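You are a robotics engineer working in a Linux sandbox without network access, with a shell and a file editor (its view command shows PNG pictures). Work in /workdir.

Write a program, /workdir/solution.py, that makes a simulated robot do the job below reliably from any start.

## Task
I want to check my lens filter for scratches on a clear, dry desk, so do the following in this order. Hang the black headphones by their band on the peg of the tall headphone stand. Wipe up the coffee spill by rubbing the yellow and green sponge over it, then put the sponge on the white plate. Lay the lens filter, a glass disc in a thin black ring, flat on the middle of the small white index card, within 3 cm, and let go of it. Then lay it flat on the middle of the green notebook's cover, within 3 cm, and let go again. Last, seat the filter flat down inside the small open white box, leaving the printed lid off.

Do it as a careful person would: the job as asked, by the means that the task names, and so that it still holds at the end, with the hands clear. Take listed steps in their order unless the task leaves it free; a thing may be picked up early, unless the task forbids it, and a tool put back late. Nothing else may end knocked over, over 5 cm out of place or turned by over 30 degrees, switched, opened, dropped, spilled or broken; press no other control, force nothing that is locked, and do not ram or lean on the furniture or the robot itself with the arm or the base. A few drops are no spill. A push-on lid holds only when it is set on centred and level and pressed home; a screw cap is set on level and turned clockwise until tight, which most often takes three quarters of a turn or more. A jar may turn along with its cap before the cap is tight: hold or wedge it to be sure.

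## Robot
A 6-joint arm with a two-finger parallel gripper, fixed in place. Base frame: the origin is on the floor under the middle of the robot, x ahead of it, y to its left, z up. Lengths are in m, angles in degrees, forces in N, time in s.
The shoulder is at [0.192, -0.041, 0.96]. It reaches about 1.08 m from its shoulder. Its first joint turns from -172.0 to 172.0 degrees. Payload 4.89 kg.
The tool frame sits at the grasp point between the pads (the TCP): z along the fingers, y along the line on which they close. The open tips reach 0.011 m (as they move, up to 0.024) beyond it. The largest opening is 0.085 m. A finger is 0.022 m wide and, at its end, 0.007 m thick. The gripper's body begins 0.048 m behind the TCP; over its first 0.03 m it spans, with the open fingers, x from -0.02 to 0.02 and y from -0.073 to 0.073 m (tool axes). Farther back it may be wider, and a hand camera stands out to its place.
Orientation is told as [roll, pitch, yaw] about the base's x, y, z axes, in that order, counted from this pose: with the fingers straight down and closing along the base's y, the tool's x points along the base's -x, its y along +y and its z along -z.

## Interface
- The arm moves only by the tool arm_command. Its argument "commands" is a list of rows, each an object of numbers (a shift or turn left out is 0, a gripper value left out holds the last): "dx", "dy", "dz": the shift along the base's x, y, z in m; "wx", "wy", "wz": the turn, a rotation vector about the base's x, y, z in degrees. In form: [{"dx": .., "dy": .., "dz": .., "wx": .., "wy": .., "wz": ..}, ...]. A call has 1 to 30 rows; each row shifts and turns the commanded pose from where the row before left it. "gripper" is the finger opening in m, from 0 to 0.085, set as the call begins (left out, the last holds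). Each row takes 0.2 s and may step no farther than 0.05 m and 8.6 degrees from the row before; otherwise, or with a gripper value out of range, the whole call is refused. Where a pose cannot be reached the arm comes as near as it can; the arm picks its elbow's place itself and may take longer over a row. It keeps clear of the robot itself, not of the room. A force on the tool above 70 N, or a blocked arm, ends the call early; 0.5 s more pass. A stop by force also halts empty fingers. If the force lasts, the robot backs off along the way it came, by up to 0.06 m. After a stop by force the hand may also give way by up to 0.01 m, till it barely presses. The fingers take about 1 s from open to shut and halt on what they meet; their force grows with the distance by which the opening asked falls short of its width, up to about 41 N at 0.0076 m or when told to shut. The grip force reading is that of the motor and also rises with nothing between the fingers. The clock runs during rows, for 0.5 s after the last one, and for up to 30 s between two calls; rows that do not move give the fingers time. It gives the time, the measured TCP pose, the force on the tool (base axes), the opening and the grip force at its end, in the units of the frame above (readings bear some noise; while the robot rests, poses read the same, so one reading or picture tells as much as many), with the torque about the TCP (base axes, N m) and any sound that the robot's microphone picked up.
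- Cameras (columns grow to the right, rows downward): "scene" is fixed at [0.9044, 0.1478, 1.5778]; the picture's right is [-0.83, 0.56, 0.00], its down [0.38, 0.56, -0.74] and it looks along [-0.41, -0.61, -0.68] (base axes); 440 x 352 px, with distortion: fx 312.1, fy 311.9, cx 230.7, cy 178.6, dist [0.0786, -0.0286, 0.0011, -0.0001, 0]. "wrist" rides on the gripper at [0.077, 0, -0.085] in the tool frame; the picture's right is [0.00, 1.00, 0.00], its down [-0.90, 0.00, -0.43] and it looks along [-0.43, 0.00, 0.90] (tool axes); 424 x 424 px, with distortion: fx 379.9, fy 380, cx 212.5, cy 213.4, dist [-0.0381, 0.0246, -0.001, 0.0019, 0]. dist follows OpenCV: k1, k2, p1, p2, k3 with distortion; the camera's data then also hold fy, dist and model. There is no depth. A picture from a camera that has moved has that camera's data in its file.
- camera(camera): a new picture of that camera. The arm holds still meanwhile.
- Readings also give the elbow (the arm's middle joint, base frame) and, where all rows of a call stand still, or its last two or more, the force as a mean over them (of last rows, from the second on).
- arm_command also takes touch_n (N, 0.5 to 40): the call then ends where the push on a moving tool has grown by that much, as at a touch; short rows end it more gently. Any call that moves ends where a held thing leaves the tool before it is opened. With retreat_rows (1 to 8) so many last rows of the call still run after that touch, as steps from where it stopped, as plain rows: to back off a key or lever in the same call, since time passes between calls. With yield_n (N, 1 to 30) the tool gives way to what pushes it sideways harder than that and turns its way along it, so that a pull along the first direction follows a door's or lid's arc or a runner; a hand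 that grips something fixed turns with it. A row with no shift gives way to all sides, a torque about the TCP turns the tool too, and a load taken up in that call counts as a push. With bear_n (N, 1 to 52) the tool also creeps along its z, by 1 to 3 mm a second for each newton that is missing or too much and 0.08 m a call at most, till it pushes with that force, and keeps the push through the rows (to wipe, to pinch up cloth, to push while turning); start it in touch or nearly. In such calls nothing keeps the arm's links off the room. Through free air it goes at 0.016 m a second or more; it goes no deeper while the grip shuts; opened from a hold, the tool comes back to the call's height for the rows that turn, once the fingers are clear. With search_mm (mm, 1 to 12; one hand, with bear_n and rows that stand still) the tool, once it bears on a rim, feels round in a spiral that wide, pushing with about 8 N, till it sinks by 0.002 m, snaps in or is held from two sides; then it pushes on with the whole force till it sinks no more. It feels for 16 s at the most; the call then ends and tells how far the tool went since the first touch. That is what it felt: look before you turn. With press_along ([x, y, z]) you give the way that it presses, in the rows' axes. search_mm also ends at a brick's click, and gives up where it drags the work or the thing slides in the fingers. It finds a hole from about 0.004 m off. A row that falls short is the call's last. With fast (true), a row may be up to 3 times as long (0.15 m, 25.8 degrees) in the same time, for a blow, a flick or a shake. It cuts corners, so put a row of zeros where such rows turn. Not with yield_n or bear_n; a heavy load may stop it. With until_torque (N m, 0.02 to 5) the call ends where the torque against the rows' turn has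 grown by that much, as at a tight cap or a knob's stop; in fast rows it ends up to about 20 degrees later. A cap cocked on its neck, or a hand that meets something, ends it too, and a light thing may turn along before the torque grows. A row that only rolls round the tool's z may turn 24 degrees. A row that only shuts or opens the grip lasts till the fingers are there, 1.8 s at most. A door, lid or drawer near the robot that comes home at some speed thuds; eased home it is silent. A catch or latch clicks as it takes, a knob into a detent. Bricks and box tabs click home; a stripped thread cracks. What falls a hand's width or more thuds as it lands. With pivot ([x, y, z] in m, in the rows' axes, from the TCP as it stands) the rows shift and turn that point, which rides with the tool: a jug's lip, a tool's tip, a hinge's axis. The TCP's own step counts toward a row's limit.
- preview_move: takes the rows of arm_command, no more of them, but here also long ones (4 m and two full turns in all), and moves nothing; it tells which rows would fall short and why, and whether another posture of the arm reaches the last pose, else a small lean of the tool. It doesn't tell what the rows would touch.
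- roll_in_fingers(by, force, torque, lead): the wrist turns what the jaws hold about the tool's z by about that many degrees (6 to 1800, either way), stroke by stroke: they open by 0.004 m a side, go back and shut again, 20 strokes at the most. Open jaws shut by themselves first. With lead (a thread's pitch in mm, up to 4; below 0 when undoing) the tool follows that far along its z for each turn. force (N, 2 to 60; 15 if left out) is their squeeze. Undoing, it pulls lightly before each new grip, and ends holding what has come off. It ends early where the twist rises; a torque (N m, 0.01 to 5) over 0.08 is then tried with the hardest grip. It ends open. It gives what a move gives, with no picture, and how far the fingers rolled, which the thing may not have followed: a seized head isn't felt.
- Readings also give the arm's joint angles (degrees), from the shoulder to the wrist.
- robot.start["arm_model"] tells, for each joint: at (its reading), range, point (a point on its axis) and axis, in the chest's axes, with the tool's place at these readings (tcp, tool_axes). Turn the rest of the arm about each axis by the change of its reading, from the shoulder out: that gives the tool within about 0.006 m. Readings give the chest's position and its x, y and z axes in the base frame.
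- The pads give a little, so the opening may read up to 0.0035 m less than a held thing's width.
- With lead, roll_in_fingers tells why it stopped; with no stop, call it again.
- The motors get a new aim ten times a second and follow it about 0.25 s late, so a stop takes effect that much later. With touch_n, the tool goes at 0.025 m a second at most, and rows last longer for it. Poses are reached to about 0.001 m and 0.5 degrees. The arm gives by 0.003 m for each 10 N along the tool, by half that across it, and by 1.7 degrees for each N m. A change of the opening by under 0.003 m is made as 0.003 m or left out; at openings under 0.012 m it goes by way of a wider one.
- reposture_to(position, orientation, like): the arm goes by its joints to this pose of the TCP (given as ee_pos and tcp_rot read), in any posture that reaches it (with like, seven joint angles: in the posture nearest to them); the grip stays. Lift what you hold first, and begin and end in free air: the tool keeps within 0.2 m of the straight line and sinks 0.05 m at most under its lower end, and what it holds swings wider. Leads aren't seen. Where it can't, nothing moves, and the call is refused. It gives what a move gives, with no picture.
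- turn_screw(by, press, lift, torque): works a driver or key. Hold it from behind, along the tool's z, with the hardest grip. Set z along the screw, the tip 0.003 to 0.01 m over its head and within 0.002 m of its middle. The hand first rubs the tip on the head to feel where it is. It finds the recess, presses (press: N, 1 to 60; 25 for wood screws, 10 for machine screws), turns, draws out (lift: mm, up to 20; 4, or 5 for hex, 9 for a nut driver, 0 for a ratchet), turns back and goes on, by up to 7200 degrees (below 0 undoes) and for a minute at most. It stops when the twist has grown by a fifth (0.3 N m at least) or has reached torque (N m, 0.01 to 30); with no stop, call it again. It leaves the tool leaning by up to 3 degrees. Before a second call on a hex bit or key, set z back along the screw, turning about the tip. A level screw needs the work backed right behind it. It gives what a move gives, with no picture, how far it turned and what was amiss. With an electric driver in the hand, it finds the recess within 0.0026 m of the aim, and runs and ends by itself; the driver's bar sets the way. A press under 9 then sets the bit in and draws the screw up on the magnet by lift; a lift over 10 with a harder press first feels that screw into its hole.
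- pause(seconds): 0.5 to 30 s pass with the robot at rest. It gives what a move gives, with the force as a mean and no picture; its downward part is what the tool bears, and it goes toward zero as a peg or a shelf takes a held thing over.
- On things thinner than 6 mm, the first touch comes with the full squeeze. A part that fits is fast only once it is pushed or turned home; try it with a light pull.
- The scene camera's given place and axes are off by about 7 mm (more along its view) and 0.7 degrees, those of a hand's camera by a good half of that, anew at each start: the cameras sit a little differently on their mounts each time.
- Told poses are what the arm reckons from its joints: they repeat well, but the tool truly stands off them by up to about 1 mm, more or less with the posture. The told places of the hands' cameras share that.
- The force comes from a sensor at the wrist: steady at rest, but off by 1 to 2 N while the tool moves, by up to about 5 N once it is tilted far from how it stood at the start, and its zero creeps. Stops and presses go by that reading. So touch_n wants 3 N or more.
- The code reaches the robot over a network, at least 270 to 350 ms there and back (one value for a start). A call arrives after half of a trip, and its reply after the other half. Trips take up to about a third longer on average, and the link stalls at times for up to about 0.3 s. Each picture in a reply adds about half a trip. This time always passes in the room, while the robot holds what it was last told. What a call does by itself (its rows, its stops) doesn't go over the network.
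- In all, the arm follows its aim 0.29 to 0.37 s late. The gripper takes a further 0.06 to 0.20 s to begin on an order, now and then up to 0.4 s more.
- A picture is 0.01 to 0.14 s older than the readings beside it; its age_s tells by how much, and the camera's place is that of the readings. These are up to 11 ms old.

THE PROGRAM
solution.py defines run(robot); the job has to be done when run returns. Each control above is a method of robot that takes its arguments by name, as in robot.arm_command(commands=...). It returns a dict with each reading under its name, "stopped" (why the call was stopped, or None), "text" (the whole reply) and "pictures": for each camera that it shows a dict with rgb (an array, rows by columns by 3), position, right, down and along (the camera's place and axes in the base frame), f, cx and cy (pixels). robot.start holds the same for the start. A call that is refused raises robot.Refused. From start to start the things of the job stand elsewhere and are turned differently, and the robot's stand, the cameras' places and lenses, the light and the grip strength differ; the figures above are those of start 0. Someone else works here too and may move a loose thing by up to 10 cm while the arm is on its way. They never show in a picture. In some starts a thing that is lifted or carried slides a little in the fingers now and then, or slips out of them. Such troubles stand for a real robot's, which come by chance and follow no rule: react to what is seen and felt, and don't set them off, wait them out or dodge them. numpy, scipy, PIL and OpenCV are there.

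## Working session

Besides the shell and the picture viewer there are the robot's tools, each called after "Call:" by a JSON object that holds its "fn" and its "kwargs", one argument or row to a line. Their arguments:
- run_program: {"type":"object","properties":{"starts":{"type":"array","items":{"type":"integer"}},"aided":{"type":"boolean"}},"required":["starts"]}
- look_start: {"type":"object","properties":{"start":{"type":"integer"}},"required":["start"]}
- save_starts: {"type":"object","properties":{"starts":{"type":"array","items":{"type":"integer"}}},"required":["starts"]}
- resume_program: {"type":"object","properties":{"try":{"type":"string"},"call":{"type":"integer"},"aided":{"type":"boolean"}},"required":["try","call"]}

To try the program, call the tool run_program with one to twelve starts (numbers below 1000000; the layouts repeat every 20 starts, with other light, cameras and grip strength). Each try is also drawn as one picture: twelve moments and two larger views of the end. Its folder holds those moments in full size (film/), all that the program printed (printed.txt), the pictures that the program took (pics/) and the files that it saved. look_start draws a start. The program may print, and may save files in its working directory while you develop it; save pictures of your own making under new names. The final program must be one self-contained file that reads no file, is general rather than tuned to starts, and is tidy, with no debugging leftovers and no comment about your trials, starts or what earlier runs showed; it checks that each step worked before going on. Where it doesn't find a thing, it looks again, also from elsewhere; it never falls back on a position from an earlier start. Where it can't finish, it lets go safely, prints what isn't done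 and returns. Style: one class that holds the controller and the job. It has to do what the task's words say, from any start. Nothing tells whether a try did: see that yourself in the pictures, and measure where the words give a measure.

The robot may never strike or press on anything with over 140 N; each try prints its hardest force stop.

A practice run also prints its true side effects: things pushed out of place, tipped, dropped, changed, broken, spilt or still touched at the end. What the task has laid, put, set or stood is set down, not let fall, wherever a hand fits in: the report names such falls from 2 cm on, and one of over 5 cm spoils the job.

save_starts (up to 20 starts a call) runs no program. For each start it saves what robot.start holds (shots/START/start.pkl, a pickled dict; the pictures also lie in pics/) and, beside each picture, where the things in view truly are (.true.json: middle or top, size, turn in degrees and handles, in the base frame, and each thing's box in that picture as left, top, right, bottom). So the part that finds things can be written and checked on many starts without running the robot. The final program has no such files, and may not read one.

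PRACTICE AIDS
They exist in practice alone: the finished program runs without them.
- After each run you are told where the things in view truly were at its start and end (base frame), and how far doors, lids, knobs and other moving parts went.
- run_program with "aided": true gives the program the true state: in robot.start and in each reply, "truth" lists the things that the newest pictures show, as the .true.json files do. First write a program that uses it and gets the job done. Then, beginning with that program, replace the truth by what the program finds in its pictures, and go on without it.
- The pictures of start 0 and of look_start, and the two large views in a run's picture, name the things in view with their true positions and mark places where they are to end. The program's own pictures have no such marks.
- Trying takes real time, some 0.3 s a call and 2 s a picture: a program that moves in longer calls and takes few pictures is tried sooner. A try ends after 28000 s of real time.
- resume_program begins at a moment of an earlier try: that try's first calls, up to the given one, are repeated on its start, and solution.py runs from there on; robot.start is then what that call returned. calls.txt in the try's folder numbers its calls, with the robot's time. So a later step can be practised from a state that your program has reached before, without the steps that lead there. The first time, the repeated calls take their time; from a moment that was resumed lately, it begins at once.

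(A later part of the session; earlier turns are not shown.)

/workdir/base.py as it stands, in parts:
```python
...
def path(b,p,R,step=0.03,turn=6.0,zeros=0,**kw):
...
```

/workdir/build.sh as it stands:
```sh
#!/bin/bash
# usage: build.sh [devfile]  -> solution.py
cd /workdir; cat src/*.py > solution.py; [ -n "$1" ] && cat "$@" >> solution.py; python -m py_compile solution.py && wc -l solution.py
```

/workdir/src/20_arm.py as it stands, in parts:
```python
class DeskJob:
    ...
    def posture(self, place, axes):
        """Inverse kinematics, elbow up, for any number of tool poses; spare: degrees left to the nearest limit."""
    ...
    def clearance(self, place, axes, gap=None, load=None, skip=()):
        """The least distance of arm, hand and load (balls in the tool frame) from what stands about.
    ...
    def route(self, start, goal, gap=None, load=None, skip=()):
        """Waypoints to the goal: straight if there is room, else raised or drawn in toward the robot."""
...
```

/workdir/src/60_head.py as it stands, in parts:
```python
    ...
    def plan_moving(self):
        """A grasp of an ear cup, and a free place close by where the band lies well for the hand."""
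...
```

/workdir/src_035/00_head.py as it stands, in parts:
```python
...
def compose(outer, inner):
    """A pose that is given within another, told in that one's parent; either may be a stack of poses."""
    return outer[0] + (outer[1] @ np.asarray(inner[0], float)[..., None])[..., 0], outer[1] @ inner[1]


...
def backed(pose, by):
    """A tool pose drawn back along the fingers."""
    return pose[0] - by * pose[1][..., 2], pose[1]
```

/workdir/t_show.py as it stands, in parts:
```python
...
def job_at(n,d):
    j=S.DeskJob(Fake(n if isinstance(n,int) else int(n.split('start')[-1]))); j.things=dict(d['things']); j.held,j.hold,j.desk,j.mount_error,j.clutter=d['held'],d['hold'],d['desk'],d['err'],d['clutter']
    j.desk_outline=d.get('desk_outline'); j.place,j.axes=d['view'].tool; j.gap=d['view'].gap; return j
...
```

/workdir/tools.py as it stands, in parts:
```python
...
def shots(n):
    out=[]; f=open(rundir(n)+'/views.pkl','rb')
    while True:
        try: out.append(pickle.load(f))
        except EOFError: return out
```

Call:
{"fn": "run_program", "kwargs": {
  "starts": [412,413,414,415,416,417,418,419,411,431,423,426],
  "aided": true
}}

```text
start 412: the program ran to its end; ended at 441 s after 183 calls; force stops 0; side effects: none; picture: runs/036_start412/film.png
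truly, at the start (base frame, m): headphones middle [0.149, -0.965, 0.802], turned -135.0 degrees; headphone stand top [0.634, -0.648, 1.036], turned -135.0 degrees; sponge middle [0.606, -0.186, 0.776]; side plate middle [0.754, -0.465, 0.77], turned -44.0 degrees; lens filter middle [0.062, -0.751, 0.763], turned 117.0 degrees; index card middle [0.335, -0.7, 0.761], turned -120.0 degrees; notebook middle [0.393, -0.481, 0.766], turned 47.0 degrees; lens box top [0.233, -0.572, 0.764], turned 110.0 degrees
truly, at the end (base frame, m): headphones middle [0.619, -0.633, 0.94], turned -140.0 degrees; headphone stand top [0.634, -0.648, 1.036], turned -135.0 degrees; sponge middle [0.755, -0.466, 0.782]; side plate middle [0.754, -0.465, 0.77], turned -44.0 degrees; lens filter middle [0.233, -0.572, 0.767], turned 80.0 degrees; index card middle [0.335, -0.7, 0.761], turned -120.0 degrees; notebook middle [0.393, -0.481, 0.766], turned 47.0 degrees; lens box top [0.233, -0.572, 0.764], turned 110.0 degrees; filter box middle [0.233, -0.572, 0.775], turned 110.0 degrees; headphone lead middle [0.326, -0.891, 0.792]; tab key middle [-0.04, -0.85, 0.79], slid to -0.0 (shut 0.0, open 0.004); caps lock key middle [-0.057, -0.842, 0.788], slid to -0.0 (shut 0.0, open 0.004); shift key middle [-0.076, -0.836, 0.787], slid to -0.0 (shut 0.0, open 0.004)
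truly, parts that move: tab key slides from 0 (shut) to 4 (open) mm: -0 at the start, -0 to -0 on the way, -0 at the end; caps lock key slides from 0 (shut) to 4 (open) mm: -0 at the start, -0 to -0 on the way, -0 at the end; shift key slides from 0 (shut) to 4 (open) mm: -0 at the start, -0 to -0 on the way, -0 at the end; space key slides from 0 (shut) to 4 (open) mm: -0 at the start, -0 to -0 on the way, -0 at the end; curved monitor turns from -8 (shut) to 14 (open) degrees: -0 at the start, -0 to -0 on the way, -0 at the end; escape key slides from 0 (shut) to 4 (open) mm: -0 at the start, -0 to -0 on the way, -0 at the end; function one key slides from 0 (shut) to 4 (open) mm: -0 at the start, -0 to -0 on the way, -0 at the end; function two key slides from 0 (shut) to 4 (open) mm: -0 at the start, -0 to -0 on the way, -0 at the end
All steps are done.

start 413: the program ran to its end; ended at 402 s after 157 calls; force stops 0; side effects: none; picture: runs/036_start413/film.png
truly, at the start (base frame, m): headphones middle [0.184, -0.859, 0.802], turned -135.0 degrees; headphone stand top [0.669, -0.542, 1.036], turned -135.0 degrees; sponge middle [0.782, -0.08, 0.776]; side plate middle [0.829, -0.407, 0.77], turned 47.0 degrees; lens filter middle [0.151, -0.583, 0.763], turned 114.0 degrees; index card middle [0.287, -0.659, 0.761], turned -45.0 degrees; notebook middle [0.436, -0.453, 0.766], turned -131.0 degrees; lens box top [0.254, -0.498, 0.764], turned -81.0 degrees
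truly, at the end (base frame, m): headphones middle [0.656, -0.529, 0.94], turned -141.0 degrees; headphone stand top [0.669, -0.542, 1.036], turned -135.0 degrees; sponge middle [0.831, -0.407, 0.782]; side plate middle [0.829, -0.407, 0.77], turned 47.0 degrees; lens filter middle [0.255, -0.499, 0.767], turned 127.0 degrees; index card middle [0.288, -0.658, 0.761], turned -43.0 degrees; notebook middle [0.436, -0.453, 0.766], turned -131.0 degrees; lens box top [0.254, -0.498, 0.764], turned -81.0 degrees; filter box middle [0.254, -0.498, 0.775], turned -81.0 degrees; headphone lead middle [0.351, -0.777, 0.798]; escape key middle [0.034, -0.763, 0.795], slid to -0.0 (shut 0.0, open 0.004); backtick key middle [0.014, -0.751, 0.792], slid to -0.0 (shut 0.0, open 0.004); tab key middle [-0.005, -0.744, 0.79], slid to -0.0 (shut 0.0, open 0.004); caps lock key middle [-0.022, -0.736, 0.788], slid to -0.0 (shut 0.0, open 0.004); one key middle [0.003, -0.767, 0.792], slid to -0.0 (shut 0.0, open 0.004); control key middle [-0.051, -0.711, 0.785], slid to -0.0 (shut 0.0, open 0.004)
truly, parts that move: microphone turns from -90 (shut) to 90 (open) degrees: -0 at the start, -0 to -0 on the way, -0 at the end; function five key slides from 0 (shut) to 4 (open) mm: -0 at the start, -0 to -0 on the way, -0 at the end; function four key slides from 0 (shut) to 4 (open) mm: -0 at the start, -0 to -0 on the way, -0 at the end; function six key slides from 0 (shut) to 4 (open) mm: -0 at the start, -0 to -0 on the way, -0 at the end; function three key slides from 0 (shut) to 4 (open) mm: -0 at the start, -0 to -0 on the way, -0 at the end; function seven key slides from 0 (shut) to 4 (open) mm: -0 at the start, -0 to -0 on the way, -0 at the end; function two key slides from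 0 (shut) to 4 (open) mm: -0 at the start, -0 to -0 on the way, -0 at the end; function eight key slides from 0 (shut) to 4 (open) mm: -0 at the start, -0 to -0 on the way, -0 at the end
All steps are done.

start 414: the program ran to its end; ended at 440 s after 185 calls; force stops 0; side effects: none; picture: runs/036_start414/film.png
truly, at the start (base frame, m): headphones middle [0.078, -0.895, 0.802], turned -135.0 degrees; headphone stand top [0.563, -0.577, 1.036], turned -135.0 degrees; sponge middle [0.601, -0.148, 0.776]; side plate middle [0.7, -0.389, 0.77], turned -135.0 degrees; lens filter middle [0.021, -0.643, 0.763], turned -135.0 degrees; index card middle [0.283, -0.665, 0.761], turned -135.0 degrees; notebook middle [0.318, -0.46, 0.766], turned -135.0 degrees; lens box top [0.134, -0.559, 0.764], turned -135.0 degrees
truly, at the end (base frame, m): headphones middle [0.546, -0.56, 0.94], turned -139.0 degrees; sponge middle [0.702, -0.391, 0.782]; side plate middle [0.7, -0.389, 0.77], turned -135.0 degrees; lens filter middle [0.134, -0.558, 0.767], turned -59.0 degrees; index card middle [0.283, -0.665, 0.761], turned -135.0 degrees; notebook middle [0.318, -0.46, 0.766], turned -135.0 degrees; lens box top [0.134, -0.559, 0.764], turned -135.0 degrees; filter box middle [0.134, -0.559, 0.775], turned -135.0 degrees; headphone lead middle [0.222, -0.804, 0.792]; escape key middle [-0.072, -0.799, 0.795], slid to -0.0 (shut 0.0, open 0.004); memory stick middle [0.457, -0.745, 0.764], turned -123.0 degrees; backtick key middle [-0.092, -0.786, 0.792], slid to -0.0 (shut 0.0, open 0.004); tab key middle [-0.111, -0.78, 0.79], slid to -0.0 (shut 0.0, open 0.004); function one key middle [-0.085, -0.819, 0.795], slid to -0.0 (shut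 0.0, open 0.004); one key middle [-0.103, -0.802, 0.792], slid to -0.0 (shut 0.0, open 0.004); caps lock key middle [-0.128, -0.771, 0.788], slid to -0.0 (shut 0.0, open 0.004)
truly, parts that move: curved monitor turns from -8 (shut) to 14 (open) degrees: -0 at the start, -0 to -0 on the way, -0 at the end; escape key slides from 0 (shut) to 4 (open) mm: -0 at the start, -0 to -0 on the way, -0 at the end; function one key slides from 0 (shut) to 4 (open) mm: -0 at the start, -0 to -0 on the way, -0 at the end; function two key slides from 0 (shut) to 4 (open) mm: -0 at the start, -0 to -0 on the way, -0 at the end; function three key slides from 0 (shut) to 4 (open) mm: -0 at the start, -0 to -0 on the way, -0 at the end; backtick key slides from 0 (shut) to 4 (open) mm: -0 at the start, -0 to -0 on the way, -0 at the end; one key slides from 0 (shut) to 4 (open) mm: -0 at the start, -0 to -0 on the way, -0 at the end; function four key slides from 0 (shut) to 4 (open) mm: -0 at the start, -0 to -0 on the way, -0 at the end
All steps are done.

start 415: the program ran to its end; ended at 399 s after 160 calls; force stops 0; side effects: none; picture: runs/036_start415/film.png
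truly, at the start (base frame, m): headphones middle [0.638, -0.578, 0.802], turned -90.0 degrees; headphone stand top [0.756, -0.01, 1.036], turned -90.0 degrees; sponge middle [0.439, 0.451, 0.776]; side plate middle [0.682, 0.192, 0.77], turned -96.0 degrees; lens filter middle [0.365, -0.529, 0.763], turned 92.0 degrees; index card middle [0.601, -0.304, 0.761], turned 79.0 degrees; notebook middle [0.572, -0.074, 0.766], turned 172.0 degrees; lens box top [0.476, -0.272, 0.764], turned 177.0 degrees
truly, at the end (base frame, m): headphones middle [0.732, -0.01, 0.94], turned -94.0 degrees; sponge middle [0.685, 0.193, 0.782]; side plate middle [0.682, 0.192, 0.77], turned -96.0 degrees; lens filter middle [0.476, -0.272, 0.767], turned 102.0 degrees; index card middle [0.601, -0.304, 0.761], turned 79.0 degrees; notebook middle [0.572, -0.074, 0.766], turned 172.0 degrees; lens box top [0.476, -0.272, 0.764], turned 177.0 degrees; filter box middle [0.476, -0.272, 0.775], turned 177.0 degrees; headphone lead middle [0.697, -0.402, 0.799]; escape key middle [0.464, -0.616, 0.795], slid to -0.0 (shut 0.0, open 0.004); backtick key middle [0.44, -0.621, 0.792], slid to -0.0 (shut 0.0, open 0.004); tab key middle [0.423, -0.63, 0.79], slid to -0.0 (shut 0.0, open 0.004); function one key middle [0.468, -0.64, 0.795], slid to -0.0 (shut 0.0, open 0.004); one key middle [0.444, -0.64, 0.792], slid to -0.0 (shut 0.0, open 0.004); caps lock key middle [0.405, -0.636, 0.788], slid to -0.0 (shut 0.0, open 0.004); function two key middle [0.472, -0.658, 0.795], slid to -0.0 (shut 0.0, open 0.004)
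truly, parts that move: function five key slides from 0 (shut) to 4 (open) mm: -0 at the start, -0 to -0 on the way, -0 at the end; function four key slides from 0 (shut) to 4 (open) mm: -0 at the start, -0 to -0 on the way, -0 at the end; function six key slides from 0 (shut) to 4 (open) mm: -0 at the start, -0 to -0 on the way, -0 at the end; function three key slides from 0 (shut) to 4 (open) mm: -0 at the start, -0 to -0 on the way, -0 at the end; function seven key slides from 0 (shut) to 4 (open) mm: -0 at the start, -0 to -0 on the way, -0 at the end; curved monitor turns from -8 (shut) to 14 (open) degrees: -0 at the start, -0 to -0 on the way, -0 at the end; escape key slides from 0 (shut) to 4 (open) mm: -0 at the start, -0 to -0 on the way, -0 at the end; function one key slides from 0 (shut) to 4 (open) mm: -0 at the start, -0 to -0 on the way, -0 at the end
All steps are done.

start 416: the program ran to its end; ended at 440 s after 178 calls; force stops 0; side effects: none; picture: runs/036_start416/film.png
truly, at the start (base frame, m): headphones middle [0.184, -0.789, 0.802], turned -135.0 degrees; headphone stand top [0.669, -0.471, 1.036], turned -135.0 degrees; sponge middle [0.788, -0.061, 0.776]; side plate middle [0.759, -0.295, 0.77], turned 129.0 degrees; lens filter middle [0.069, -0.594, 0.765], turned 22.0 degrees; index card middle [0.324, -0.543, 0.761], turned -103.0 degrees; notebook middle [0.404, -0.319, 0.766], turned -129.0 degrees; lens box top [0.207, -0.46, 0.764], turned -152.0 degrees
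truly, at the end (base frame, m): headphones middle [0.652, -0.453, 0.939], turned -139.0 degrees; headphone stand top [0.669, -0.471, 1.036], turned -135.0 degrees; sponge middle [0.761, -0.295, 0.782]; side plate middle [0.759, -0.295, 0.77], turned 129.0 degrees; lens filter middle [0.207, -0.46, 0.767], turned 70.0 degrees; index card middle [0.324, -0.543, 0.761], turned -103.0 degrees; notebook middle [0.404, -0.319, 0.766], turned -129.0 degrees; lens box top [0.207, -0.46, 0.764], turned -152.0 degrees; filter box middle [0.207, -0.46, 0.775], turned -152.0 degrees; headphone lead middle [0.357, -0.71, 0.792]; escape key middle [0.034, -0.693, 0.795], slid to -0.0 (shut 0.0, open 0.004); backtick key middle [0.014, -0.68, 0.792], slid to -0.0 (shut 0.0, open 0.004); tab key middle [-0.005, -0.674, 0.79], slid to -0.0 (shut 0.0, open 0.004); function one key middle [0.021, -0.713, 0.795], slid to -0.0 (shut 0.0, open 0.004); one key middle [0.003, -0.696, 0.792], slid to -0.0 (shut 0.0, open 0.004); caps lock key middle [-0.022, -0.665, 0.788], slid to -0.0 (shut 0.0, open 0.004)
truly, parts that move: microphone turns from -90 (shut) to 90 (open) degrees: -0 at the start, -0 to -0 on the way, -0 at the end; function five key slides from 0 (shut) to 4 (open) mm: -0 at the start, -0 to -0 on the way, -0 at the end; function four key slides from 0 (shut) to 4 (open) mm: -0 at the start, -0 to -0 on the way, -0 at the end; function six key slides from 0 (shut) to 4 (open) mm: -0 at the start, -0 to -0 on the way, -0 at the end; function three key slides from 0 (shut) to 4 (open) mm: -0 at the start, -0 to -0 on the way, -0 at the end; function seven key slides from 0 (shut) to 4 (open) mm: -0 at the start, -0 to -0 on the way, -0 at the end; function two key slides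 from 0 (shut) to 4 (open) mm: -0 at the start, -0 to -0 on the way, -0 at the end; curved monitor turns from -8 (shut) to 14 (open) degrees: -0 at the start, -0 to -0 on the way, -0 at the end
All steps are done.

start 417: the program ran to its end; ended at 130 s after 51 calls; force stops 0; side effects: sponge was laid on the spill, not wiped over it; picture: runs/036_start417/film.png
truly, at the start (base frame, m): headphones middle [0.113, -0.93, 0.802], turned -135.0 degrees; headphone stand top [0.598, -0.612, 1.036], turned -135.0 degrees; sponge middle [0.636, -0.184, 0.776]; side plate middle [0.735, -0.424, 0.77], turned -135.0 degrees; lens filter middle [0.057, -0.679, 0.763], turned -135.0 degrees; index card middle [0.318, -0.7, 0.761], turned -135.0 degrees; notebook middle [0.354, -0.495, 0.766], turned -135.0 degrees; lens box top [0.17, -0.594, 0.764], turned -135.0 degrees; filter box middle [0.17, -0.594, 0.775], turned -135.0 degrees
truly, at the end (base frame, m): headphones middle [0.113, -0.93, 0.802], turned -135.0 degrees; headphone stand top [0.598, -0.612, 1.036], turned -135.0 degrees; sponge middle [0.636, -0.184, 0.776]; side plate middle [0.735, -0.424, 0.77], turned -135.0 degrees; lens filter middle [0.057, -0.679, 0.763], turned -135.0 degrees; index card middle [0.318, -0.7, 0.761], turned -135.0 degrees; notebook middle [0.354, -0.495, 0.766], turned -135.0 degrees; lens box top [0.17, -0.594, 0.764], turned -135.0 degrees; monitor power button middle [0.299, -0.982, 0.896], slid to -0.0 (shut 0.0, open 0.002); curved monitor middle [0.223, -1.095, 1.077], turned to -0.0 degrees (shut -8.0, open 14.0); headphone lead middle [0.108, -0.91, 0.77]; function two key middle [-0.061, -0.87, 0.795], slid to -0.0 (shut 0.0, open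 0.004); function three key middle [-0.071, -0.886, 0.795], slid to -0.0 (shut 0.0, open 0.004); function four key middle [-0.081, -0.902, 0.795], slid to -0.0 (shut 0.0, open 0.004); filter box middle [0.17, -0.594, 0.775], turned -135.0 degrees; monitor swivel middle [0.299, -1.153, 1.073], turned to 0.0 degrees (shut -15.0, open 15.0)
truly, parts that move: curved monitor turns from -8 (shut) to 14 (open) degrees: -0 at the start, -0 to -0 on the way, -0 at the end; monitor swivel turns from -15 (shut) to 15 (open) degrees: 0 at the start, 0 to 0 on the way, 0 at the end; shift key slides from 0 (shut) to 4 (open) mm: -0 at the start, -0 to -0 on the way, -0 at the end; space key slides from 0 (shut) to 4 (open) mm: -0 at the start, -0 to -0 on the way, -0 at the end; function two key slides from 0 (shut) to 4 (open) mm: -0 at the start, -0 to -0 on the way, -0 at the end; function three key slides from 0 (shut) to 4 (open) mm: -0 at the start, -0 to -0 on the way, -0 at the end; function four key slides from 0 (shut) to 4 (open) mm: -0 at the start, -0 to -0 on the way, -0 at the end; monitor power button slides from 0 (shut) to 2 (open) mm: -0 at the start, -0 to -0 on the way, -0 at the end
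Not done: hang up the headphones, wipe up the spill, put the sponge on the plate, lay the filter on the card, lay the filter on the notebook, seat the filter in the box (the hand could not be lined up with the headphones).

start 418: the program ran to its end; ended at 462 s after 190 calls; force stops 0; side effects: none; picture: runs/036_start418/film.png
truly, at the start (base frame, m): headphones middle [0.184, -1.001, 0.802], turned -135.0 degrees; headphone stand top [0.669, -0.683, 1.036], turned -135.0 degrees; sponge middle [0.714, -0.183, 0.776]; side plate middle [0.784, -0.532, 0.77], turned 134.0 degrees; lens filter middle [0.118, -0.784, 0.765], turned -42.0 degrees; index card middle [0.345, -0.789, 0.761], turned 146.0 degrees; notebook middle [0.444, -0.561, 0.766], turned 78.0 degrees; lens box top [0.272, -0.672, 0.764], turned -111.0 degrees
truly, at the end (base frame, m): headphones middle [0.649, -0.663, 0.94], turned -131.0 degrees; headphone stand top [0.669, -0.683, 1.036], turned -135.0 degrees; sponge middle [0.783, -0.529, 0.782]; side plate middle [0.784, -0.532, 0.77], turned 134.0 degrees; lens filter middle [0.272, -0.672, 0.767], turned -31.0 degrees; index card middle [0.345, -0.789, 0.761], turned 146.0 degrees; notebook middle [0.444, -0.561, 0.766], turned 78.0 degrees; lens box top [0.272, -0.672, 0.764], turned -111.0 degrees; filter box middle [0.272, -0.672, 0.775], turned -111.0 degrees; headphone lead middle [0.356, -0.923, 0.793]
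truly, parts that move: space key slides from 0 (shut) to 4 (open) mm: -0 at the start, -0 to -0 on the way, -0 at the end; curved monitor turns from -8 (shut) to 14 (open) degrees: -0 at the start, -0 to -0 on the way, -0 at the end; monitor swivel turns from -15 (shut) to 15 (open) degrees: 0 at the start, 0 to 0 on the way, 0 at the end; escape key slides from 0 (shut) to 4 (open) mm: -0 at the start, -0 to -0 on the way, -0 at the end; function one key slides from 0 (shut) to 4 (open) mm: -0 at the start, -0 to -0 on the way, -0 at the end; function two key slides from 0 (shut) to 4 (open) mm: -0 at the start, -0 to -0 on the way, -0 at the end; backtick key slides from 0 (shut) to 4 (open) mm: -0 at the start, -0 to -0 on the way, -0 at the end; one key slides from 0 (shut) to 4 (open) mm: -0 at the start, -0 to -0 on the way, -0 at the end
All steps are done.

start 419: the program ran to its end; ended at 492 s after 197 calls; force stops 0; side effects: none; picture: runs/036_start419/film.png
truly, at the start (base frame, m): headphones middle [0.219, -0.965, 0.802], turned -135.0 degrees; headphone stand top [0.704, -0.648, 1.036], turned -135.0 degrees; sponge middle [0.647, -0.197, 0.776]; side plate middle [0.813, -0.462, 0.77], turned 136.0 degrees; lens filter middle [0.299, -0.736, 0.763], turned -156.0 degrees; index card middle [0.424, -0.735, 0.761], turned -135.0 degrees; notebook middle [0.413, -0.472, 0.766], turned -48.0 degrees; lens box top [0.315, -0.621, 0.764], turned 133.0 degrees; microphone middle [-0.233, -0.832, 1.199], turned to -0.0 degrees (shut -90.0, open 90.0)
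truly, at the end (base frame, m): headphones middle [0.685, -0.626, 0.939], turned -136.0 degrees; headphone stand top [0.704, -0.648, 1.036], turned -135.0 degrees; sponge middle [0.814, -0.462, 0.782]; side plate middle [0.813, -0.462, 0.77], turned 136.0 degrees; lens filter middle [0.316, -0.621, 0.767], turned -125.0 degrees; index card middle [0.424, -0.735, 0.761], turned -135.0 degrees; notebook middle [0.413, -0.472, 0.766], turned -48.0 degrees; lens box top [0.315, -0.621, 0.764], turned 133.0 degrees; filter box middle [0.315, -0.621, 0.775], turned 133.0 degrees; headphone lead middle [0.398, -0.892, 0.795]; caps lock key middle [0.013, -0.842, 0.788], slid to -0.0 (shut 0.0, open 0.004); shift key middle [-0.005, -0.836, 0.787], slid to -0.0 (shut 0.0, open 0.004); memory stick middle [0.635, -0.779, 0.764], turned -148.0 degrees
truly, parts that move: microphone turns from -90 (shut) to 90 (open) degrees: -0 at the start, -0 to -0 on the way, -0 at the end; caps lock key slides from 0 (shut) to 4 (open) mm: -0 at the start, -0 to -0 on the way, -0 at the end; shift key slides from 0 (shut) to 4 (open) mm: -0 at the start, -0 to -0 on the way, -0 at the end; space key slides from 0 (shut) to 4 (open) mm: -0 at the start, -0 to -0 on the way, -0 at the end; curved monitor turns from -8 (shut) to 14 (open) degrees: -0 at the start, -0 to -0 on the way, -0 at the end; escape key slides from 0 (shut) to 4 (open) mm: -0 at the start, -0 to -0 on the way, -0 at the end; function one key slides from 0 (shut) to 4 (open) mm: -0 at the start, -0 to -0 on the way, -0 at the end; function two key slides from 0 (shut) to 4 (open) mm: -0 at the start, -0 to -0 on the way, -0 at the end
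All steps are done.

start 411: the program ran to its end; ended at 468 s after 194 calls; force stops 0; side effects: none; picture: runs/036_start411/film.png
truly, at the start (base frame, m): headphones middle [0.149, -0.824, 0.802], turned -135.0 degrees; headphone stand top [0.634, -0.506, 1.036], turned -135.0 degrees; sponge middle [0.657, -0.008, 0.776]; side plate middle [0.738, -0.336, 0.77], turned 133.0 degrees; lens filter middle [0.04, -0.615, 0.763], turned 54.0 degrees; index card middle [0.354, -0.594, 0.761], turned -135.0 degrees; notebook middle [0.457, -0.399, 0.766], turned 110.0 degrees; lens box top [0.233, -0.549, 0.764], turned 89.0 degrees
truly, at the end (base frame, m): headphones middle [0.622, -0.494, 0.94], turned -142.0 degrees; headphone stand top [0.634, -0.506, 1.036], turned -135.0 degrees; side plate middle [0.738, -0.336, 0.77], turned 133.0 degrees; lens filter middle [0.233, -0.549, 0.767], turned 178.0 degrees; index card middle [0.354, -0.594, 0.761], turned -134.0 degrees; notebook middle [0.457, -0.399, 0.766], turned 110.0 degrees; lens box top [0.233, -0.549, 0.764], turned 89.0 degrees; filter box middle [0.233, -0.549, 0.775], turned 89.0 degrees; headphone lead middle [0.33, -0.754, 0.794]; memory stick middle [0.528, -0.674, 0.764], turned -123.0 degrees; escape key middle [-0.002, -0.728, 0.795], slid to -0.0 (shut 0.0, open 0.004); backtick key middle [-0.022, -0.715, 0.792], slid to -0.0 (shut 0.0, open 0.004); headphone stand middle [0.636, -0.509, 0.901], turned -135.0 degrees; function one key middle [-0.015, -0.748, 0.795], slid to -0.0 (shut 0.0, open 0.004); tab key middle [-0.04, -0.709, 0.79], slid to -0.0 (shut 0.0, open 0.004); one key middle [-0.032, -0.731, 0.792], slid to -0.0 (shut 0.0, open 0.004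)
truly, parts that move: function three key slides from 0 (shut) to 4 (open) mm: -0 at the start, -0 to -0 on the way, -0 at the end; function two key slides from 0 (shut) to 4 (open) mm: -0 at the start, -0 to -0 on the way, -0 at the end; function one key slides from 0 (shut) to 4 (open) mm: -0 at the start, -0 to -0 on the way, -0 at the end; escape key slides from 0 (shut) to 4 (open) mm: -0 at the start, -0 to -0 on the way, -0 at the end; two key slides from 0 (shut) to 4 (open) mm: -0 at the start, -0 to -0 on the way, -0 at the end; one key slides from 0 (shut) to 4 (open) mm: -0 at the start, -0 to -0 on the way, -0 at the end; function five key slides from 0 (shut) to 4 (open) mm: -0 at the start, -0 to -0 on the way, -0 at the end; function four key slides from 0 (shut) to 4 (open) mm: -0 at the start, -0 to -0 on the way, -0 at the end
All steps are done.

start 431: the program ran to its end; ended at 422 s after 167 calls; force stops 0; side effects: none; picture: runs/036_start431/film.png
truly, at the start (base frame, m): headphones middle [0.149, -0.824, 0.802], turned -135.0 degrees; headphone stand top [0.634, -0.506, 1.036], turned -135.0 degrees; sponge middle [0.657, -0.008, 0.776]; side plate middle [0.738, -0.336, 0.77], turned 133.0 degrees; lens filter middle [0.04, -0.615, 0.763], turned 54.0 degrees; index card middle [0.354, -0.594, 0.761], turned -135.0 degrees; notebook middle [0.457, -0.399, 0.766], turned 110.0 degrees; lens box top [0.233, -0.549, 0.764], turned 89.0 degrees
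truly, at the end (base frame, m): headphones middle [0.624, -0.487, 0.94], turned -167.0 degrees; headphone stand top [0.634, -0.506, 1.036], turned -135.0 degrees; sponge middle [0.739, -0.339, 0.782]; side plate middle [0.738, -0.336, 0.77], turned 133.0 degrees; lens filter middle [0.231, -0.55, 0.767], turned 155.0 degrees; index card middle [0.354, -0.594, 0.761], turned -135.0 degrees; notebook middle [0.457, -0.399, 0.766], turned 110.0 degrees; lens box top [0.233, -0.549, 0.764], turned 89.0 degrees; filter box middle [0.233, -0.549, 0.775], turned 89.0 degrees; headphone lead middle [0.313, -0.643, 0.798]; escape key middle [-0.002, -0.728, 0.795], slid to -0.0 (shut 0.0, open 0.004); backtick key middle [-0.022, -0.715, 0.792], slid to -0.0 (shut 0.0, open 0.004); headphone stand middle [0.636, -0.509, 0.901], turned -135.0 degrees; function one key middle [-0.015, -0.748, 0.795], slid to -0.0 (shut 0.0, open 0.004); tab key middle [-0.04, -0.709, 0.79], slid to -0.0 (shut 0.0, open 0.004); one key middle [-0.032, -0.731, 0.792], slid to -0.0 (shut 0.0, open 0.004)
truly, parts that move: microphone turns from -90 (shut) to 90 (open) degrees: -0 at the start, -0 to -0 on the way, -0 at the end; function five key slides from 0 (shut) to 4 (open) mm: -0 at the start, -0 to -0 on the way, -0 at the end; function four key slides from 0 (shut) to 4 (open) mm: -0 at the start, -0 to -0 on the way, -0 at the end; function six key slides from 0 (shut) to 4 (open) mm: -0 at the start, -0 to -0 on the way, -0 at the end; function three key slides from 0 (shut) to 4 (open) mm: -0 at the start, -0 to -0 on the way, -0 at the end; function seven key slides from 0 (shut) to 4 (open) mm: -0 at the start, -0 to -0 on the way, -0 at the end; curved monitor turns from -8 (shut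) to 14 (open) degrees: -0 at the start, -0 to -0 on the way, -0 at the end; monitor swivel turns from -15 (shut) to 15 (open) degrees: 0 at the start, 0 to 0 on the way, 0 at the end
All steps are done.

start 423: the program ran to its end; ended at 130 s after 51 calls; force stops 0; side effects: sponge was laid on the spill, not wiped over it; picture: runs/036_start423/film.png
truly, at the start (base frame, m): headphones middle [0.113, -0.93, 0.802], turned -135.0 degrees; headphone stand top [0.598, -0.612, 1.036], turned -135.0 degrees; sponge middle [0.709, -0.138, 0.776]; side plate middle [0.709, -0.438, 0.77], turned 145.0 degrees; lens filter middle [0.084, -0.684, 0.763], turned 118.0 degrees; index card middle [0.318, -0.7, 0.761], turned -135.0 degrees; notebook middle [0.384, -0.517, 0.766], turned 138.0 degrees; lens box top [0.224, -0.636, 0.764], turned -123.0 degrees; filter box middle [0.224, -0.636, 0.775], turned -123.0 degrees
truly, at the end (base frame, m): headphones middle [0.113, -0.93, 0.802], turned -135.0 degrees; headphone stand top [0.598, -0.612, 1.036], turned -135.0 degrees; sponge middle [0.709, -0.138, 0.776]; side plate middle [0.709, -0.438, 0.77], turned 145.0 degrees; lens filter middle [0.084, -0.684, 0.763], turned 118.0 degrees; index card middle [0.318, -0.7, 0.761], turned -135.0 degrees; notebook middle [0.384, -0.517, 0.766], turned 138.0 degrees; lens box top [0.224, -0.636, 0.764], turned -123.0 degrees; monitor power button middle [0.299, -0.982, 0.896], slid to -0.0 (shut 0.0, open 0.002); curved monitor middle [0.224, -1.095, 1.077], turned to -0.0 degrees (shut -8.0, open 14.0); headphone lead middle [0.109, -0.91, 0.77]; function two key middle [-0.06, -0.87, 0.795], slid to -0.0 (shut 0.0, open 0.004); function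 three key middle [-0.071, -0.886, 0.795], slid to -0.0 (shut 0.0, open 0.004); filter box middle [0.224, -0.636, 0.775], turned -123.0 degrees; function four key middle [-0.081, -0.902, 0.795], slid to -0.0 (shut 0.0, open 0.004); monitor swivel middle [0.299, -1.153, 1.073], turned to 0.0 degrees (shut -15.0, open 15.0)
truly, parts that move: curved monitor turns from -8 (shut) to 14 (open) degrees: -0 at the start, -0 to -0 on the way, -0 at the end; monitor swivel turns from -15 (shut) to 15 (open) degrees: 0 at the start, 0 to 0 on the way, 0 at the end; caps lock key slides from 0 (shut) to 4 (open) mm: -0 at the start, -0 to -0 on the way, -0 at the end; shift key slides from 0 (shut) to 4 (open) mm: -0 at the start, -0 to -0 on the way, -0 at the end; function three key slides from 0 (shut) to 4 (open) mm: -0 at the start, -0 to -0 on the way, -0 at the end; space key slides from 0 (shut) to 4 (open) mm: -0 at the start, -0 to -0 on the way, -0 at the end; monitor power button slides from 0 (shut) to 2 (open) mm: -0 at the start, -0 to -0 on the way, -0 at the end; function two key slides from 0 (shut) to 4 (open) mm: -0 at the start, -0 to -0 on the way, -0 at the end
Not done: hang up the headphones, wipe up the spill, put the sponge on the plate, lay the filter on the card, lay the filter on the notebook, seat the filter in the box (the hand could not be lined up with the headphones).

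start 426: the program ran to its end; ended at 449 s after 183 calls; force stops 0; side effects: none; picture: runs/036_start426/film.png
truly, at the start (base frame, m): headphones middle [0.149, -0.895, 0.802], turned -135.0 degrees; headphone stand top [0.634, -0.577, 1.036], turned -135.0 degrees; sponge middle [0.737, -0.124, 0.776]; side plate middle [0.738, -0.387, 0.77], turned 141.0 degrees; lens filter middle [0.088, -0.618, 0.763], turned 30.0 degrees; index card middle [0.333, -0.685, 0.761], turned -79.0 degrees; notebook middle [0.335, -0.438, 0.766], turned -134.0 degrees; lens box top [0.214, -0.542, 0.764], turned 66.0 degrees; filter box middle [0.214, -0.542, 0.775], turned 66.0 degrees
truly, at the end (base frame, m): headphones middle [0.615, -0.558, 0.94], turned -139.0 degrees; headphone stand top [0.634, -0.577, 1.036], turned -135.0 degrees; sponge middle [0.739, -0.386, 0.782]; side plate middle [0.738, -0.387, 0.77], turned 141.0 degrees; lens filter middle [0.215, -0.542, 0.767], turned -24.0 degrees; index card middle [0.334, -0.686, 0.761], turned -80.0 degrees; notebook middle [0.335, -0.438, 0.766], turned -134.0 degrees; lens box top [0.214, -0.542, 0.764], turned 66.0 degrees; filter box middle [0.214, -0.542, 0.775], turned 66.0 degrees; headphone lead middle [0.286, -0.811, 0.791]; escape key middle [-0.002, -0.799, 0.795], slid to -0.0 (shut 0.0, open 0.004); backtick key middle [-0.022, -0.786, 0.792], slid to -0.0 (shut 0.0, open 0.004); tab key middle [-0.04, -0.78, 0.79], slid to -0.0 (shut 0.0, open 0.004); caps lock key middle [-0.057, -0.771, 0.788], slid to -0.0 (shut 0.0, open 0.004); control key middle [-0.086, -0.747, 0.785], slid to -0.0 (shut 0.0, open 0.004); one key middle [-0.032, -0.802, 0.792], slid to -0.0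 (shut 0.0, open 0.004)
truly, parts that move: microphone turns from -90 (shut) to 90 (open) degrees: -0 at the start, -0 to -0 on the way, -0 at the end; curved monitor turns from -8 (shut) to 14 (open) degrees: -0 at the start, -0 to -0 on the way, -0 at the end; escape key slides from 0 (shut) to 4 (open) mm: -0 at the start, -0 to -0 on the way, -0 at the end; function one key slides from 0 (shut) to 4 (open) mm: -0 at the start, -0 to -0 on the way, -0 at the end; function two key slides from 0 (shut) to 4 (open) mm: -0 at the start, -0 to -0 on the way, -0 at the end; backtick key slides from 0 (shut) to 4 (open) mm: -0 at the start, -0 to -0 on the way, -0 at the end; function three key slides from 0 (shut) to 4 (open) mm: -0 at the start, -0 to -0 on the way, -0 at the end; one key slides from 0 (shut) to 4 (open) mm: -0 at the start, -0 to -0 on the way, -0 at the end
All steps are done.
```

```bash
cd /workdir && ./build.sh >/dev/null; python audit.py 036; grep -n -A22 "PIC 12" runs/036_start417/log.txt | cut -c1-190;  grep -n -A12 "PIC 12" runs/036_start423/log.txt | cut -c1-190
```

```text
411 {'grip band': 1, 'grip sponge': 1, 'wipe': 2, 'left 0': 1, 'lead': 1, 'grip filter': 3} ['card 1mm dz1', 'note 4mm dz0', 'box 0mm dz0']
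      notice plate None  0  
      weak still_there 0.0 0.0 shift [0. 0. 0.] turn [0. 0. 0.] plate lay_sponge
      notice filter 0.0309  -1  
412 {'grip cup': 1, 'grip band': 1, 'grip sponge': 1, 'wipe': 1, 'left 0': 1, 'lead': 1, 'grip filter': 3} ['card 1mm dz1', 'note 4mm dz0', 'box 0mm dz0']
413 {'grip band': 1, 'grip sponge': 1, 'wipe': 1, 'left 0': 1, 'grip filter': 3} ['card 1mm dz1', 'note 2mm dz0', 'box 1mm dz0']
      notice plate None  0  
      weak still_there 0.0 0.0 shift [0. 0. 0.] turn [0. 0. 0.] plate lay_sponge
414 {'grip cup': 1, 'grip band': 1, 'grip sponge': 1, 'wipe': 1, 'left 0': 1, 'lead': 1, 'grip filter': 3} ['card 1mm dz1', 'note 2mm dz0', 'box 1mm dz0']
415 {'grip band': 1, 'grip sponge': 1, 'wipe': 1, 'left 0': 1, 'grip filter': 3} ['card 1mm dz1', 'note 4mm dz0', 'box 0mm dz0']
416 {'grip band': 1, 'grip sponge': 1, 'wipe': 1, 'left 0': 1, 'grip filter': 3} ['card 0mm dz1', 'note 4mm dz0', 'box 0mm dz0']
      weak still_there 0.0 0.0 shift [0. 0. 0.] turn [0. 0. 0.] plate lay_sponge
      weak still_there 0.13 0.95 shift [-2.8 -0.5  0. ] turn [ 0.   0.  -0.2] filter close_on
      notice filter 0.0857  0  
417 {} []
      TRACE Traceback (most recent call last):
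          raise RuntimeError(f"the hand could not be lined up with the {name}")
      RuntimeError: the hand could not be lined up with the headphones
418 {'grip cup': 1, 'grip band': 1, 'grip sponge': 1, 'wipe': 1, 'left 0': 1, 'grip filter': 3} ['card 5mm dz1', 'note 4mm dz0', 'box 0mm dz0']
      weak still_there 0.0 0.0 shift [0. 0. 0.] turn [0. 0. 0.] plate lay_sponge
      notice filter 0.0554  0  
419 {'grip cup': 1, 'grip band': 1, 'grip sponge': 2, 'wipe': 1, 'left 0': 1, 'lead': 1, 'grip filter': 3} ['card 1mm dz1', 'note 3mm dz0', 'box 1mm dz0']
      weak still_there 0.0 0.0 shift [0. 0. 0.] turn [0. 0. 0.] plate lay_sponge
423 {} []
      TRACE Traceback (most recent call last):
          raise RuntimeError(f"the hand could not be lined up with the {name}")
      RuntimeError: the hand could not be lined up with the headphones
426 {'grip cup': 1, 'grip band': 1, 'grip sponge': 1, 'wipe': 1, 'left 0': 1, 'lead': 1, 'grip filter': 3} ['card 0mm dz1', 'note 2mm dz0', 'box 1mm dz0']
431 {'grip band': 1, 'grip sponge': 1, 'wipe': 2, 'left 0': 1, 'grip filter': 3} ['card 1mm dz1', 'note 4mm dz4 tilt7', 'box 2mm dz0']
      weak still_there 0.0 0.0 shift [0. 0. 0.] turn [0. 0. 0.] plate lay_sponge
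      weak still_there 0.73 0.45 shift [0.3 0.4 0. ] turn [ 0.   0.  -0.1] notebook lay_filter
34:PIC 12 look_out<take_stock<look_around<work<run
35-  search stand (0.89, 1.0, array([ 0.6  , -0.613,  0.76 ]))
36-83.4 travel<look_at<find<line_up 20  p [ 0.1478 -0.9245  0.9548] F [0.9, 0.6, 0.8] gap 0.0853 0.1 q [ -88   68   15   94  107 -123]  
37-PIC 13 look_at<find<line_up<move_headphones<hang_headphones
38-85.9 travel<look_at<find<line_up 5  p [ 0.1465 -0.8166  0.9034] F [0.6, -0.6, 1.5] gap 0.0853 0.1 q [ -88   45   89  181  108 -122]  
39-PIC 14 look_at<find<line_up<move_headphones<hang_headphones
40-  notice headphones 0.0021 [ 0.1118 -0.9481  0.7606] -97  
41-91.6 travel<look_at<find<line_up 5  p [ 0.1472 -0.925   0.9542] F [0.6, -0.2, 0.5] gap 0.0853 0.0 q [ -88   68   14   94  107 -123]  
42-PIC 15 look_at<find<line_up<move_headphones<hang_headphones
43-94.3 travel<look_at<find<line_up 5  p [ 0.1483 -0.8156  0.9037] F [0.8, -1.3, 1.5] gap 0.0853 0.0 q [ -87   45   88  181  109 -122]  
44-PIC 16 look_at<find<line_up<move_headphones<hang_headphones
45-  notice headphones 0.0001 [ 0.1118 -0.9482  0.7606] -97  
46-100.6 travel<look_at<find<line_up 5  p [ 0.1479 -0.9263  0.9543] F [0.2, -0.3, 0.2] gap 0.0853 0.0 q [ -88   68   14   94  107 -122]  
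47-PIC 17 look_at<find<line_up<move_headphones<hang_headphones
48-104.0 travel<look_at<find<line_up 5  p [ 0.1472 -0.815   0.9026] F [0.8, -0.9, 1.7] gap 0.0853 0.2 q [ -87   45   89  180  108 -123]  
49-PIC 18 look_at<find<line_up<move_headphones<hang_headphones
50-  notice headphones 0.0 [ 0.1118 -0.9482  0.7606] -97  
51-109.2 travel<look_at<find<line_up 5  p [ 0.1472 -0.9251  0.9536] F [0.5, 0.0, 0.3] gap 0.0853 0.1 q [ -88   68   14   94  107 -122]  
52-PIC 19 look_at<find<line_up<move_headphones<hang_headphones
53-111.6 travel<look_at<find<line_up 5  p [ 0.1479 -0.8158  0.9045] F [0.4, -1.0, 1.4] gap 0.0853 0.1 q [ -87   45   88  181  108 -122]  
54-PIC 20 look_at<find<line_up<move_headphones<hang_headphones
55-  notice headphones 0.0001 [ 0.1117 -0.9482  0.7606] -97  
56-116.8 travel<look_at<find<line_up 5  p [ 0.1472 -0.9253  0.9535] F [0.4, -0.1, 0.3] gap 0.0853 0.1 q [ -88   68   14   94  107 -123]  
34:PIC 12 look_out<take_stock<look_around<work<run
35-  search stand (0.88, 1.0, array([ 0.599, -0.614,  0.761]))
36-85.6 travel<look_at<find<line_up 21  p [ 0.1463 -0.9278  0.9541] F [0.0, -0.1, 0.6] gap 0.0852 0.1 q [ -88   70   11   92  107 -123]  
37-PIC 13 look_at<find<line_up<move_headphones<hang_headphones
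38-88.2 travel<look_at<find<line_up 5  p [ 0.1461 -0.8179  0.9049] F [-0.1, 0.2, 1.3] gap 0.0852 0.1 q [ -87   45   88  180  108 -122]  
39-PIC 14 look_at<find<line_up<move_headphones<hang_headphones
40-  notice headphones 0.0016 [ 0.1112 -0.9496  0.7612] -97  
41-93.4 travel<look_at<find<line_up 5  p [ 0.1477 -0.9261  0.9533] F [0.2, 0.0, 0.8] gap 0.0852 0.0 q [ -88   69   13   93  107 -122]  
42-PIC 15 look_at<find<line_up<move_headphones<hang_headphones
43-96.0 travel<look_at<find<line_up 5  p [ 0.1461 -0.8175  0.9054] F [0.0, 0.4, 1.0] gap 0.0852 0.0 q [ -87   45   88  181  108 -122]  
44-PIC 16 look_at<find<line_up<move_headphones<hang_headphones
45-  notice headphones 0.0001 [ 0.1112 -0.9494  0.7612] -97  
46-101.3 travel<look_at<find<line_up 5  p [ 0.147  -0.9258  0.9532] F [0.0, 0.1, 0.7] gap 0.0852 0.0 q [ -88   69   12   92  107 -122]  
```

```bash
cd /workdir && cat > tmp/t_lu.py <<'EOF'
import sys; sys.path.insert(0,'/workdir')
from t_show import *
for n in ('036_start417','036_start423'):
    n='/workdir/runs/'+n; D=shots(n); d=D[15]; j=job_at(n,d)
    g=j.plan_moving(); pose=S.compose(j.things['headphones'],g.own)
    for b in (0,.05,.1,.11):
        h=S.backed(pose,b); a=j.posture(*h); print(b,np.round(h[0],3),np.round(a.joints),round(float(a.spare),2),j.clearance(*h,S.OPEN),j.clearance(*h,S.OPEN,skip=['headphones']))
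    print(j.route(j.pose,S.backed(pose,.11),S.OPEN) is not None, j.route(j.pose,S.backed(pose,.1),S.OPEN) is not None)
EOF
python tmp/t_lu.py
```

```text
0 [ 0.062 -0.895  0.821] [-98.  69.  29.  98.  90.  20.] 11.02 [0.01483443] [0.0438073]
0.05 [ 0.062 -0.895  0.871] [-98.  67.  24.  91.  90.  20.] 11.02 [0.02873946] [0.06]
0.1 [ 0.062 -0.895  0.921] [-98.  68.  15.  83.  90.  20.] 2.85 [0.06] [0.06]
0.11 [ 0.062 -0.895  0.931] [-98.  69.  12.  81.  90.  20.] -0.26 [-0.01261051] [-0.01261051]
False True
0 [ 0.062 -0.896  0.822] [-99.  69.  28.  97.  90.  20.] 11.0 [0.01483443] [0.04393084]
0.05 [ 0.062 -0.896  0.872] [-99.  68.  23.  91.  90.  20.] 10.89 [0.02873946] [0.06]
0.1 [ 0.062 -0.896  0.922] [-99.  69.  13.  82.  90.  20.] 0.86 [0.06] [0.06]
0.11 [ 0.062 -0.896  0.932] [-99.  70.   9.  80.  90.  20.] -2.92 [-0.03917187] [-0.03917187]
False True
```

```bash
cd /workdir && grep -n "PIC\|notice\|fit " runs/036_start431/log.txt | sed -n '14,200p' | cut -c1-150 | grep -v "^.*look_out" | head -90
```

```text
37:PIC 13 line_up<hang_headphones<work<run<<module><_run_code
38:  notice headphones 0.0015 [ 0.1449 -0.845   0.7598] -97  
42:PIC 14 close_on<take<hang_headphones<work<run<<module>
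43:  fit still_there 0.76 0.19 shift [1.4 2.1 0. ] turn [0.  0.  0.5] headphones close_on
46:PIC 15 hang_headphones<work<run<<module><_run_code<_run_module_as_main
47:  fit check_hold 0.92 0.12 shift [ 3.   1.  -0.5] turn [ 0.3 -0.2 -1. ]  hang_headphones
50:PIC 16 face_peg<hang_headphones<work<run<<module><_run_code
51:  fit check_hold 0.91 0.12 shift [ 0.2 -1.   0.2] turn [0.2 0.3 0.7]  face_peg
52:  fit face_peg 0.95 0.74 shift [-0.6 -0.7  0. ] turn [0. 0. 0.]  hang_headphones
58:PIC 17 hang_on_peg<hang_headphones<work<run<<module><_run_code
59:  fit hang_on_peg 0.81 0.38 shift [-1.8 -6.2  4.1] turn [0.4 2.7 3.5]  hang_headphones
62:PIC 18 look_at<find<wipe_spill<work<run
63:  notice plate 0.0007 [ 0.7385 -0.337   0.7598] 0  
65:PIC 19 look_at<find<wipe_spill<work<run
66:  notice notebook 0.0005 [ 0.4558 -0.397   0.7598] 20  
68:PIC 20 line_up<take_sponge<wipe_spill<work<run<<module>
69:  notice sponge 0.0014 [ 0.6568 -0.0082  0.7598] 67  
73:PIC 21 close_on<take<take_sponge<wipe_spill<work<run
74:  fit still_there 0.79 0.63 shift [-0.7  1.2  0. ] turn [0.  0.  0.5] sponge close_on
90:PIC 22 look_at<coffee_left<_cl2<wipe_spill<work
92:PIC 23 look_at<coffee_left<_cl2<wipe_spill<work
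94:PIC 24 look_at<coffee_left<_cl2<wipe_spill<work
96:PIC 25 look_at<coffee_left<_cl2<wipe_spill<work
99:PIC 26 look_at<find<put_sponge_on_plate<work<run
101:  notice plate 0.0006 [ 0.7382 -0.3367  0.7598] 0  
103:PIC 27 lay_sponge<put_sponge_on_plate<work<run<<module><_run_code
104:  fit still_there 0.0 0.0 shift [0. 0. 0.] turn [0. 0. 0.] plate lay_sponge
109:PIC 28 look_at<find<put_sponge_on_plate<work<run
110:  notice plate 0.0009 [ 0.7387 -0.3368  0.7598] 1  
112:  notice sponge 0.0033 [ 0.7395 -0.3397  0.7662] 119  
114:PIC 29 look_at<find<free_place_on<move_filter<<lambda>
115:  notice card 0.0008 [ 0.3538 -0.5946  0.7598] 45  
117:PIC 30 look_at<find<find_filter<move_filter<<lambda>
119:PIC 31 look_at<find<find_filter<move_filter<<lambda>
120:  notice filter 0.001 [ 0.0398 -0.616   0.7598] 0  
122:PIC 32 line_up<take_filter<move_filter<<lambda><work<run
123:  notice filter 0.0009 [ 0.0395 -0.6162  0.7598] -1  
129:PIC 33 close_on<take_filter<move_filter<<lambda><work<run
130:  fit still_there 1.0 1.0 shift [ 0.1 -0.1  0. ] turn [0.  0.  0.6] filter close_on
134:PIC 34 lay_filter<move_filter<<lambda><work<run<<module>
135:  fit still_there 1.0 0.65 shift [-0.1 -0.3  0. ] turn [ 0.   0.  -0.1] card lay_filter
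136:  fit centre_hold 1.0 0.69 shift [0.8 0.2 0. ] turn [0. 0. 0.]  lay_filter
142:PIC 35 look_at<find<filter_lies_on<move_filter<<lambda>
143:  notice card 0.0009 [ 0.3536 -0.5942  0.7598] 45  
144:  notice filter 0.0006 [ 0.3529 -0.5947  0.7622] 88  
146:PIC 36 look_at<find<free_place_on<move_filter<<lambda>
147:  notice notebook 0.0003 [ 0.4556 -0.3968  0.7598] 20  
149:PIC 37 look_at<find<find_filter<move_filter<<lambda>
151:PIC 38 look_at<find<find_filter<move_filter<<lambda>
152:  notice filter 0.0004 [ 0.3532 -0.5947  0.7622] 88  
153:  notice card 0.0009 [ 0.3543 -0.5946  0.7598] 45  
155:PIC 39 line_up<take_filter<move_filter<<lambda><work<run
156:  notice filter 0.001 [ 0.3539 -0.5949  0.7622] 88  
162:PIC 40 close_on<take_filter<move_filter<<lambda><work<run
163:  fit still_there 0.89 1.0 shift [ 0.  -0.5  0. ] turn [ 0.   0.  -0.5] filter close_on
167:PIC 41 lay_filter<move_filter<<lambda><work<run<<module>
168:  fit still_there 0.73 0.45 shift [0.3 0.4 0. ] turn [ 0.   0.  -0.1] notebook lay_filter
169:  fit centre_hold 0.99 0.7 shift [-0.   1.1  0. ] turn [0. 0. 0.]  lay_filter
175:PIC 42 look_at<find<filter_lies_on<move_filter<<lambda>
176:  notice notebook 0.0002 [ 0.4559 -0.3964  0.7598] 20  
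177:  notice filter 0.0012 [ 0.4549 -0.3964  0.7732] 104  
179:PIC 43 look_at<find<free_place_on<move_filter<<lambda>
180:  notice box 0.0009 [ 0.2331 -0.5495  0.7598] 89  
182:PIC 44 look_at<find<find_filter<move_filter<<lambda>
184:PIC 45 look_at<find<find_filter<move_filter<<lambda>
185:  notice filter 0.001 [ 0.4545 -0.3969  0.7732] 103  
186:  notice notebook 0.0008 [ 0.4566 -0.3961  0.7598] 20  
188:PIC 46 line_up<take_filter<move_filter<<lambda><work<run
189:  notice filter 0.0028 [ 0.4569 -0.3963  0.7732] 103  
195:PIC 47 close_on<take_filter<move_filter<<lambda><work<run
196:  fit still_there 0.91 1.0 shift [-0.1 -0.7  0. ] turn [ 0.   0.  -0.6] filter close_on
200:PIC 48 lay_filter<move_filter<<lambda><work<run<<module>
201:  fit still_there 1.0 0.55 shift [-0.  -0.2  0. ] turn [0.  0.  0.1] box lay_filter
202:  fit centre_hold 1.0 0.69 shift [-0.   0.1  0. ] turn [0. 0. 0.]  lay_filter
208:PIC 49 look_at<find<filter_lies_on<move_filter<<lambda>
209:  notice box 0.0005 [ 0.2329 -0.5495  0.7598] 89  
211:  notice filter 0.0028 [ 0.2307 -0.5504  0.7637] -5  
```

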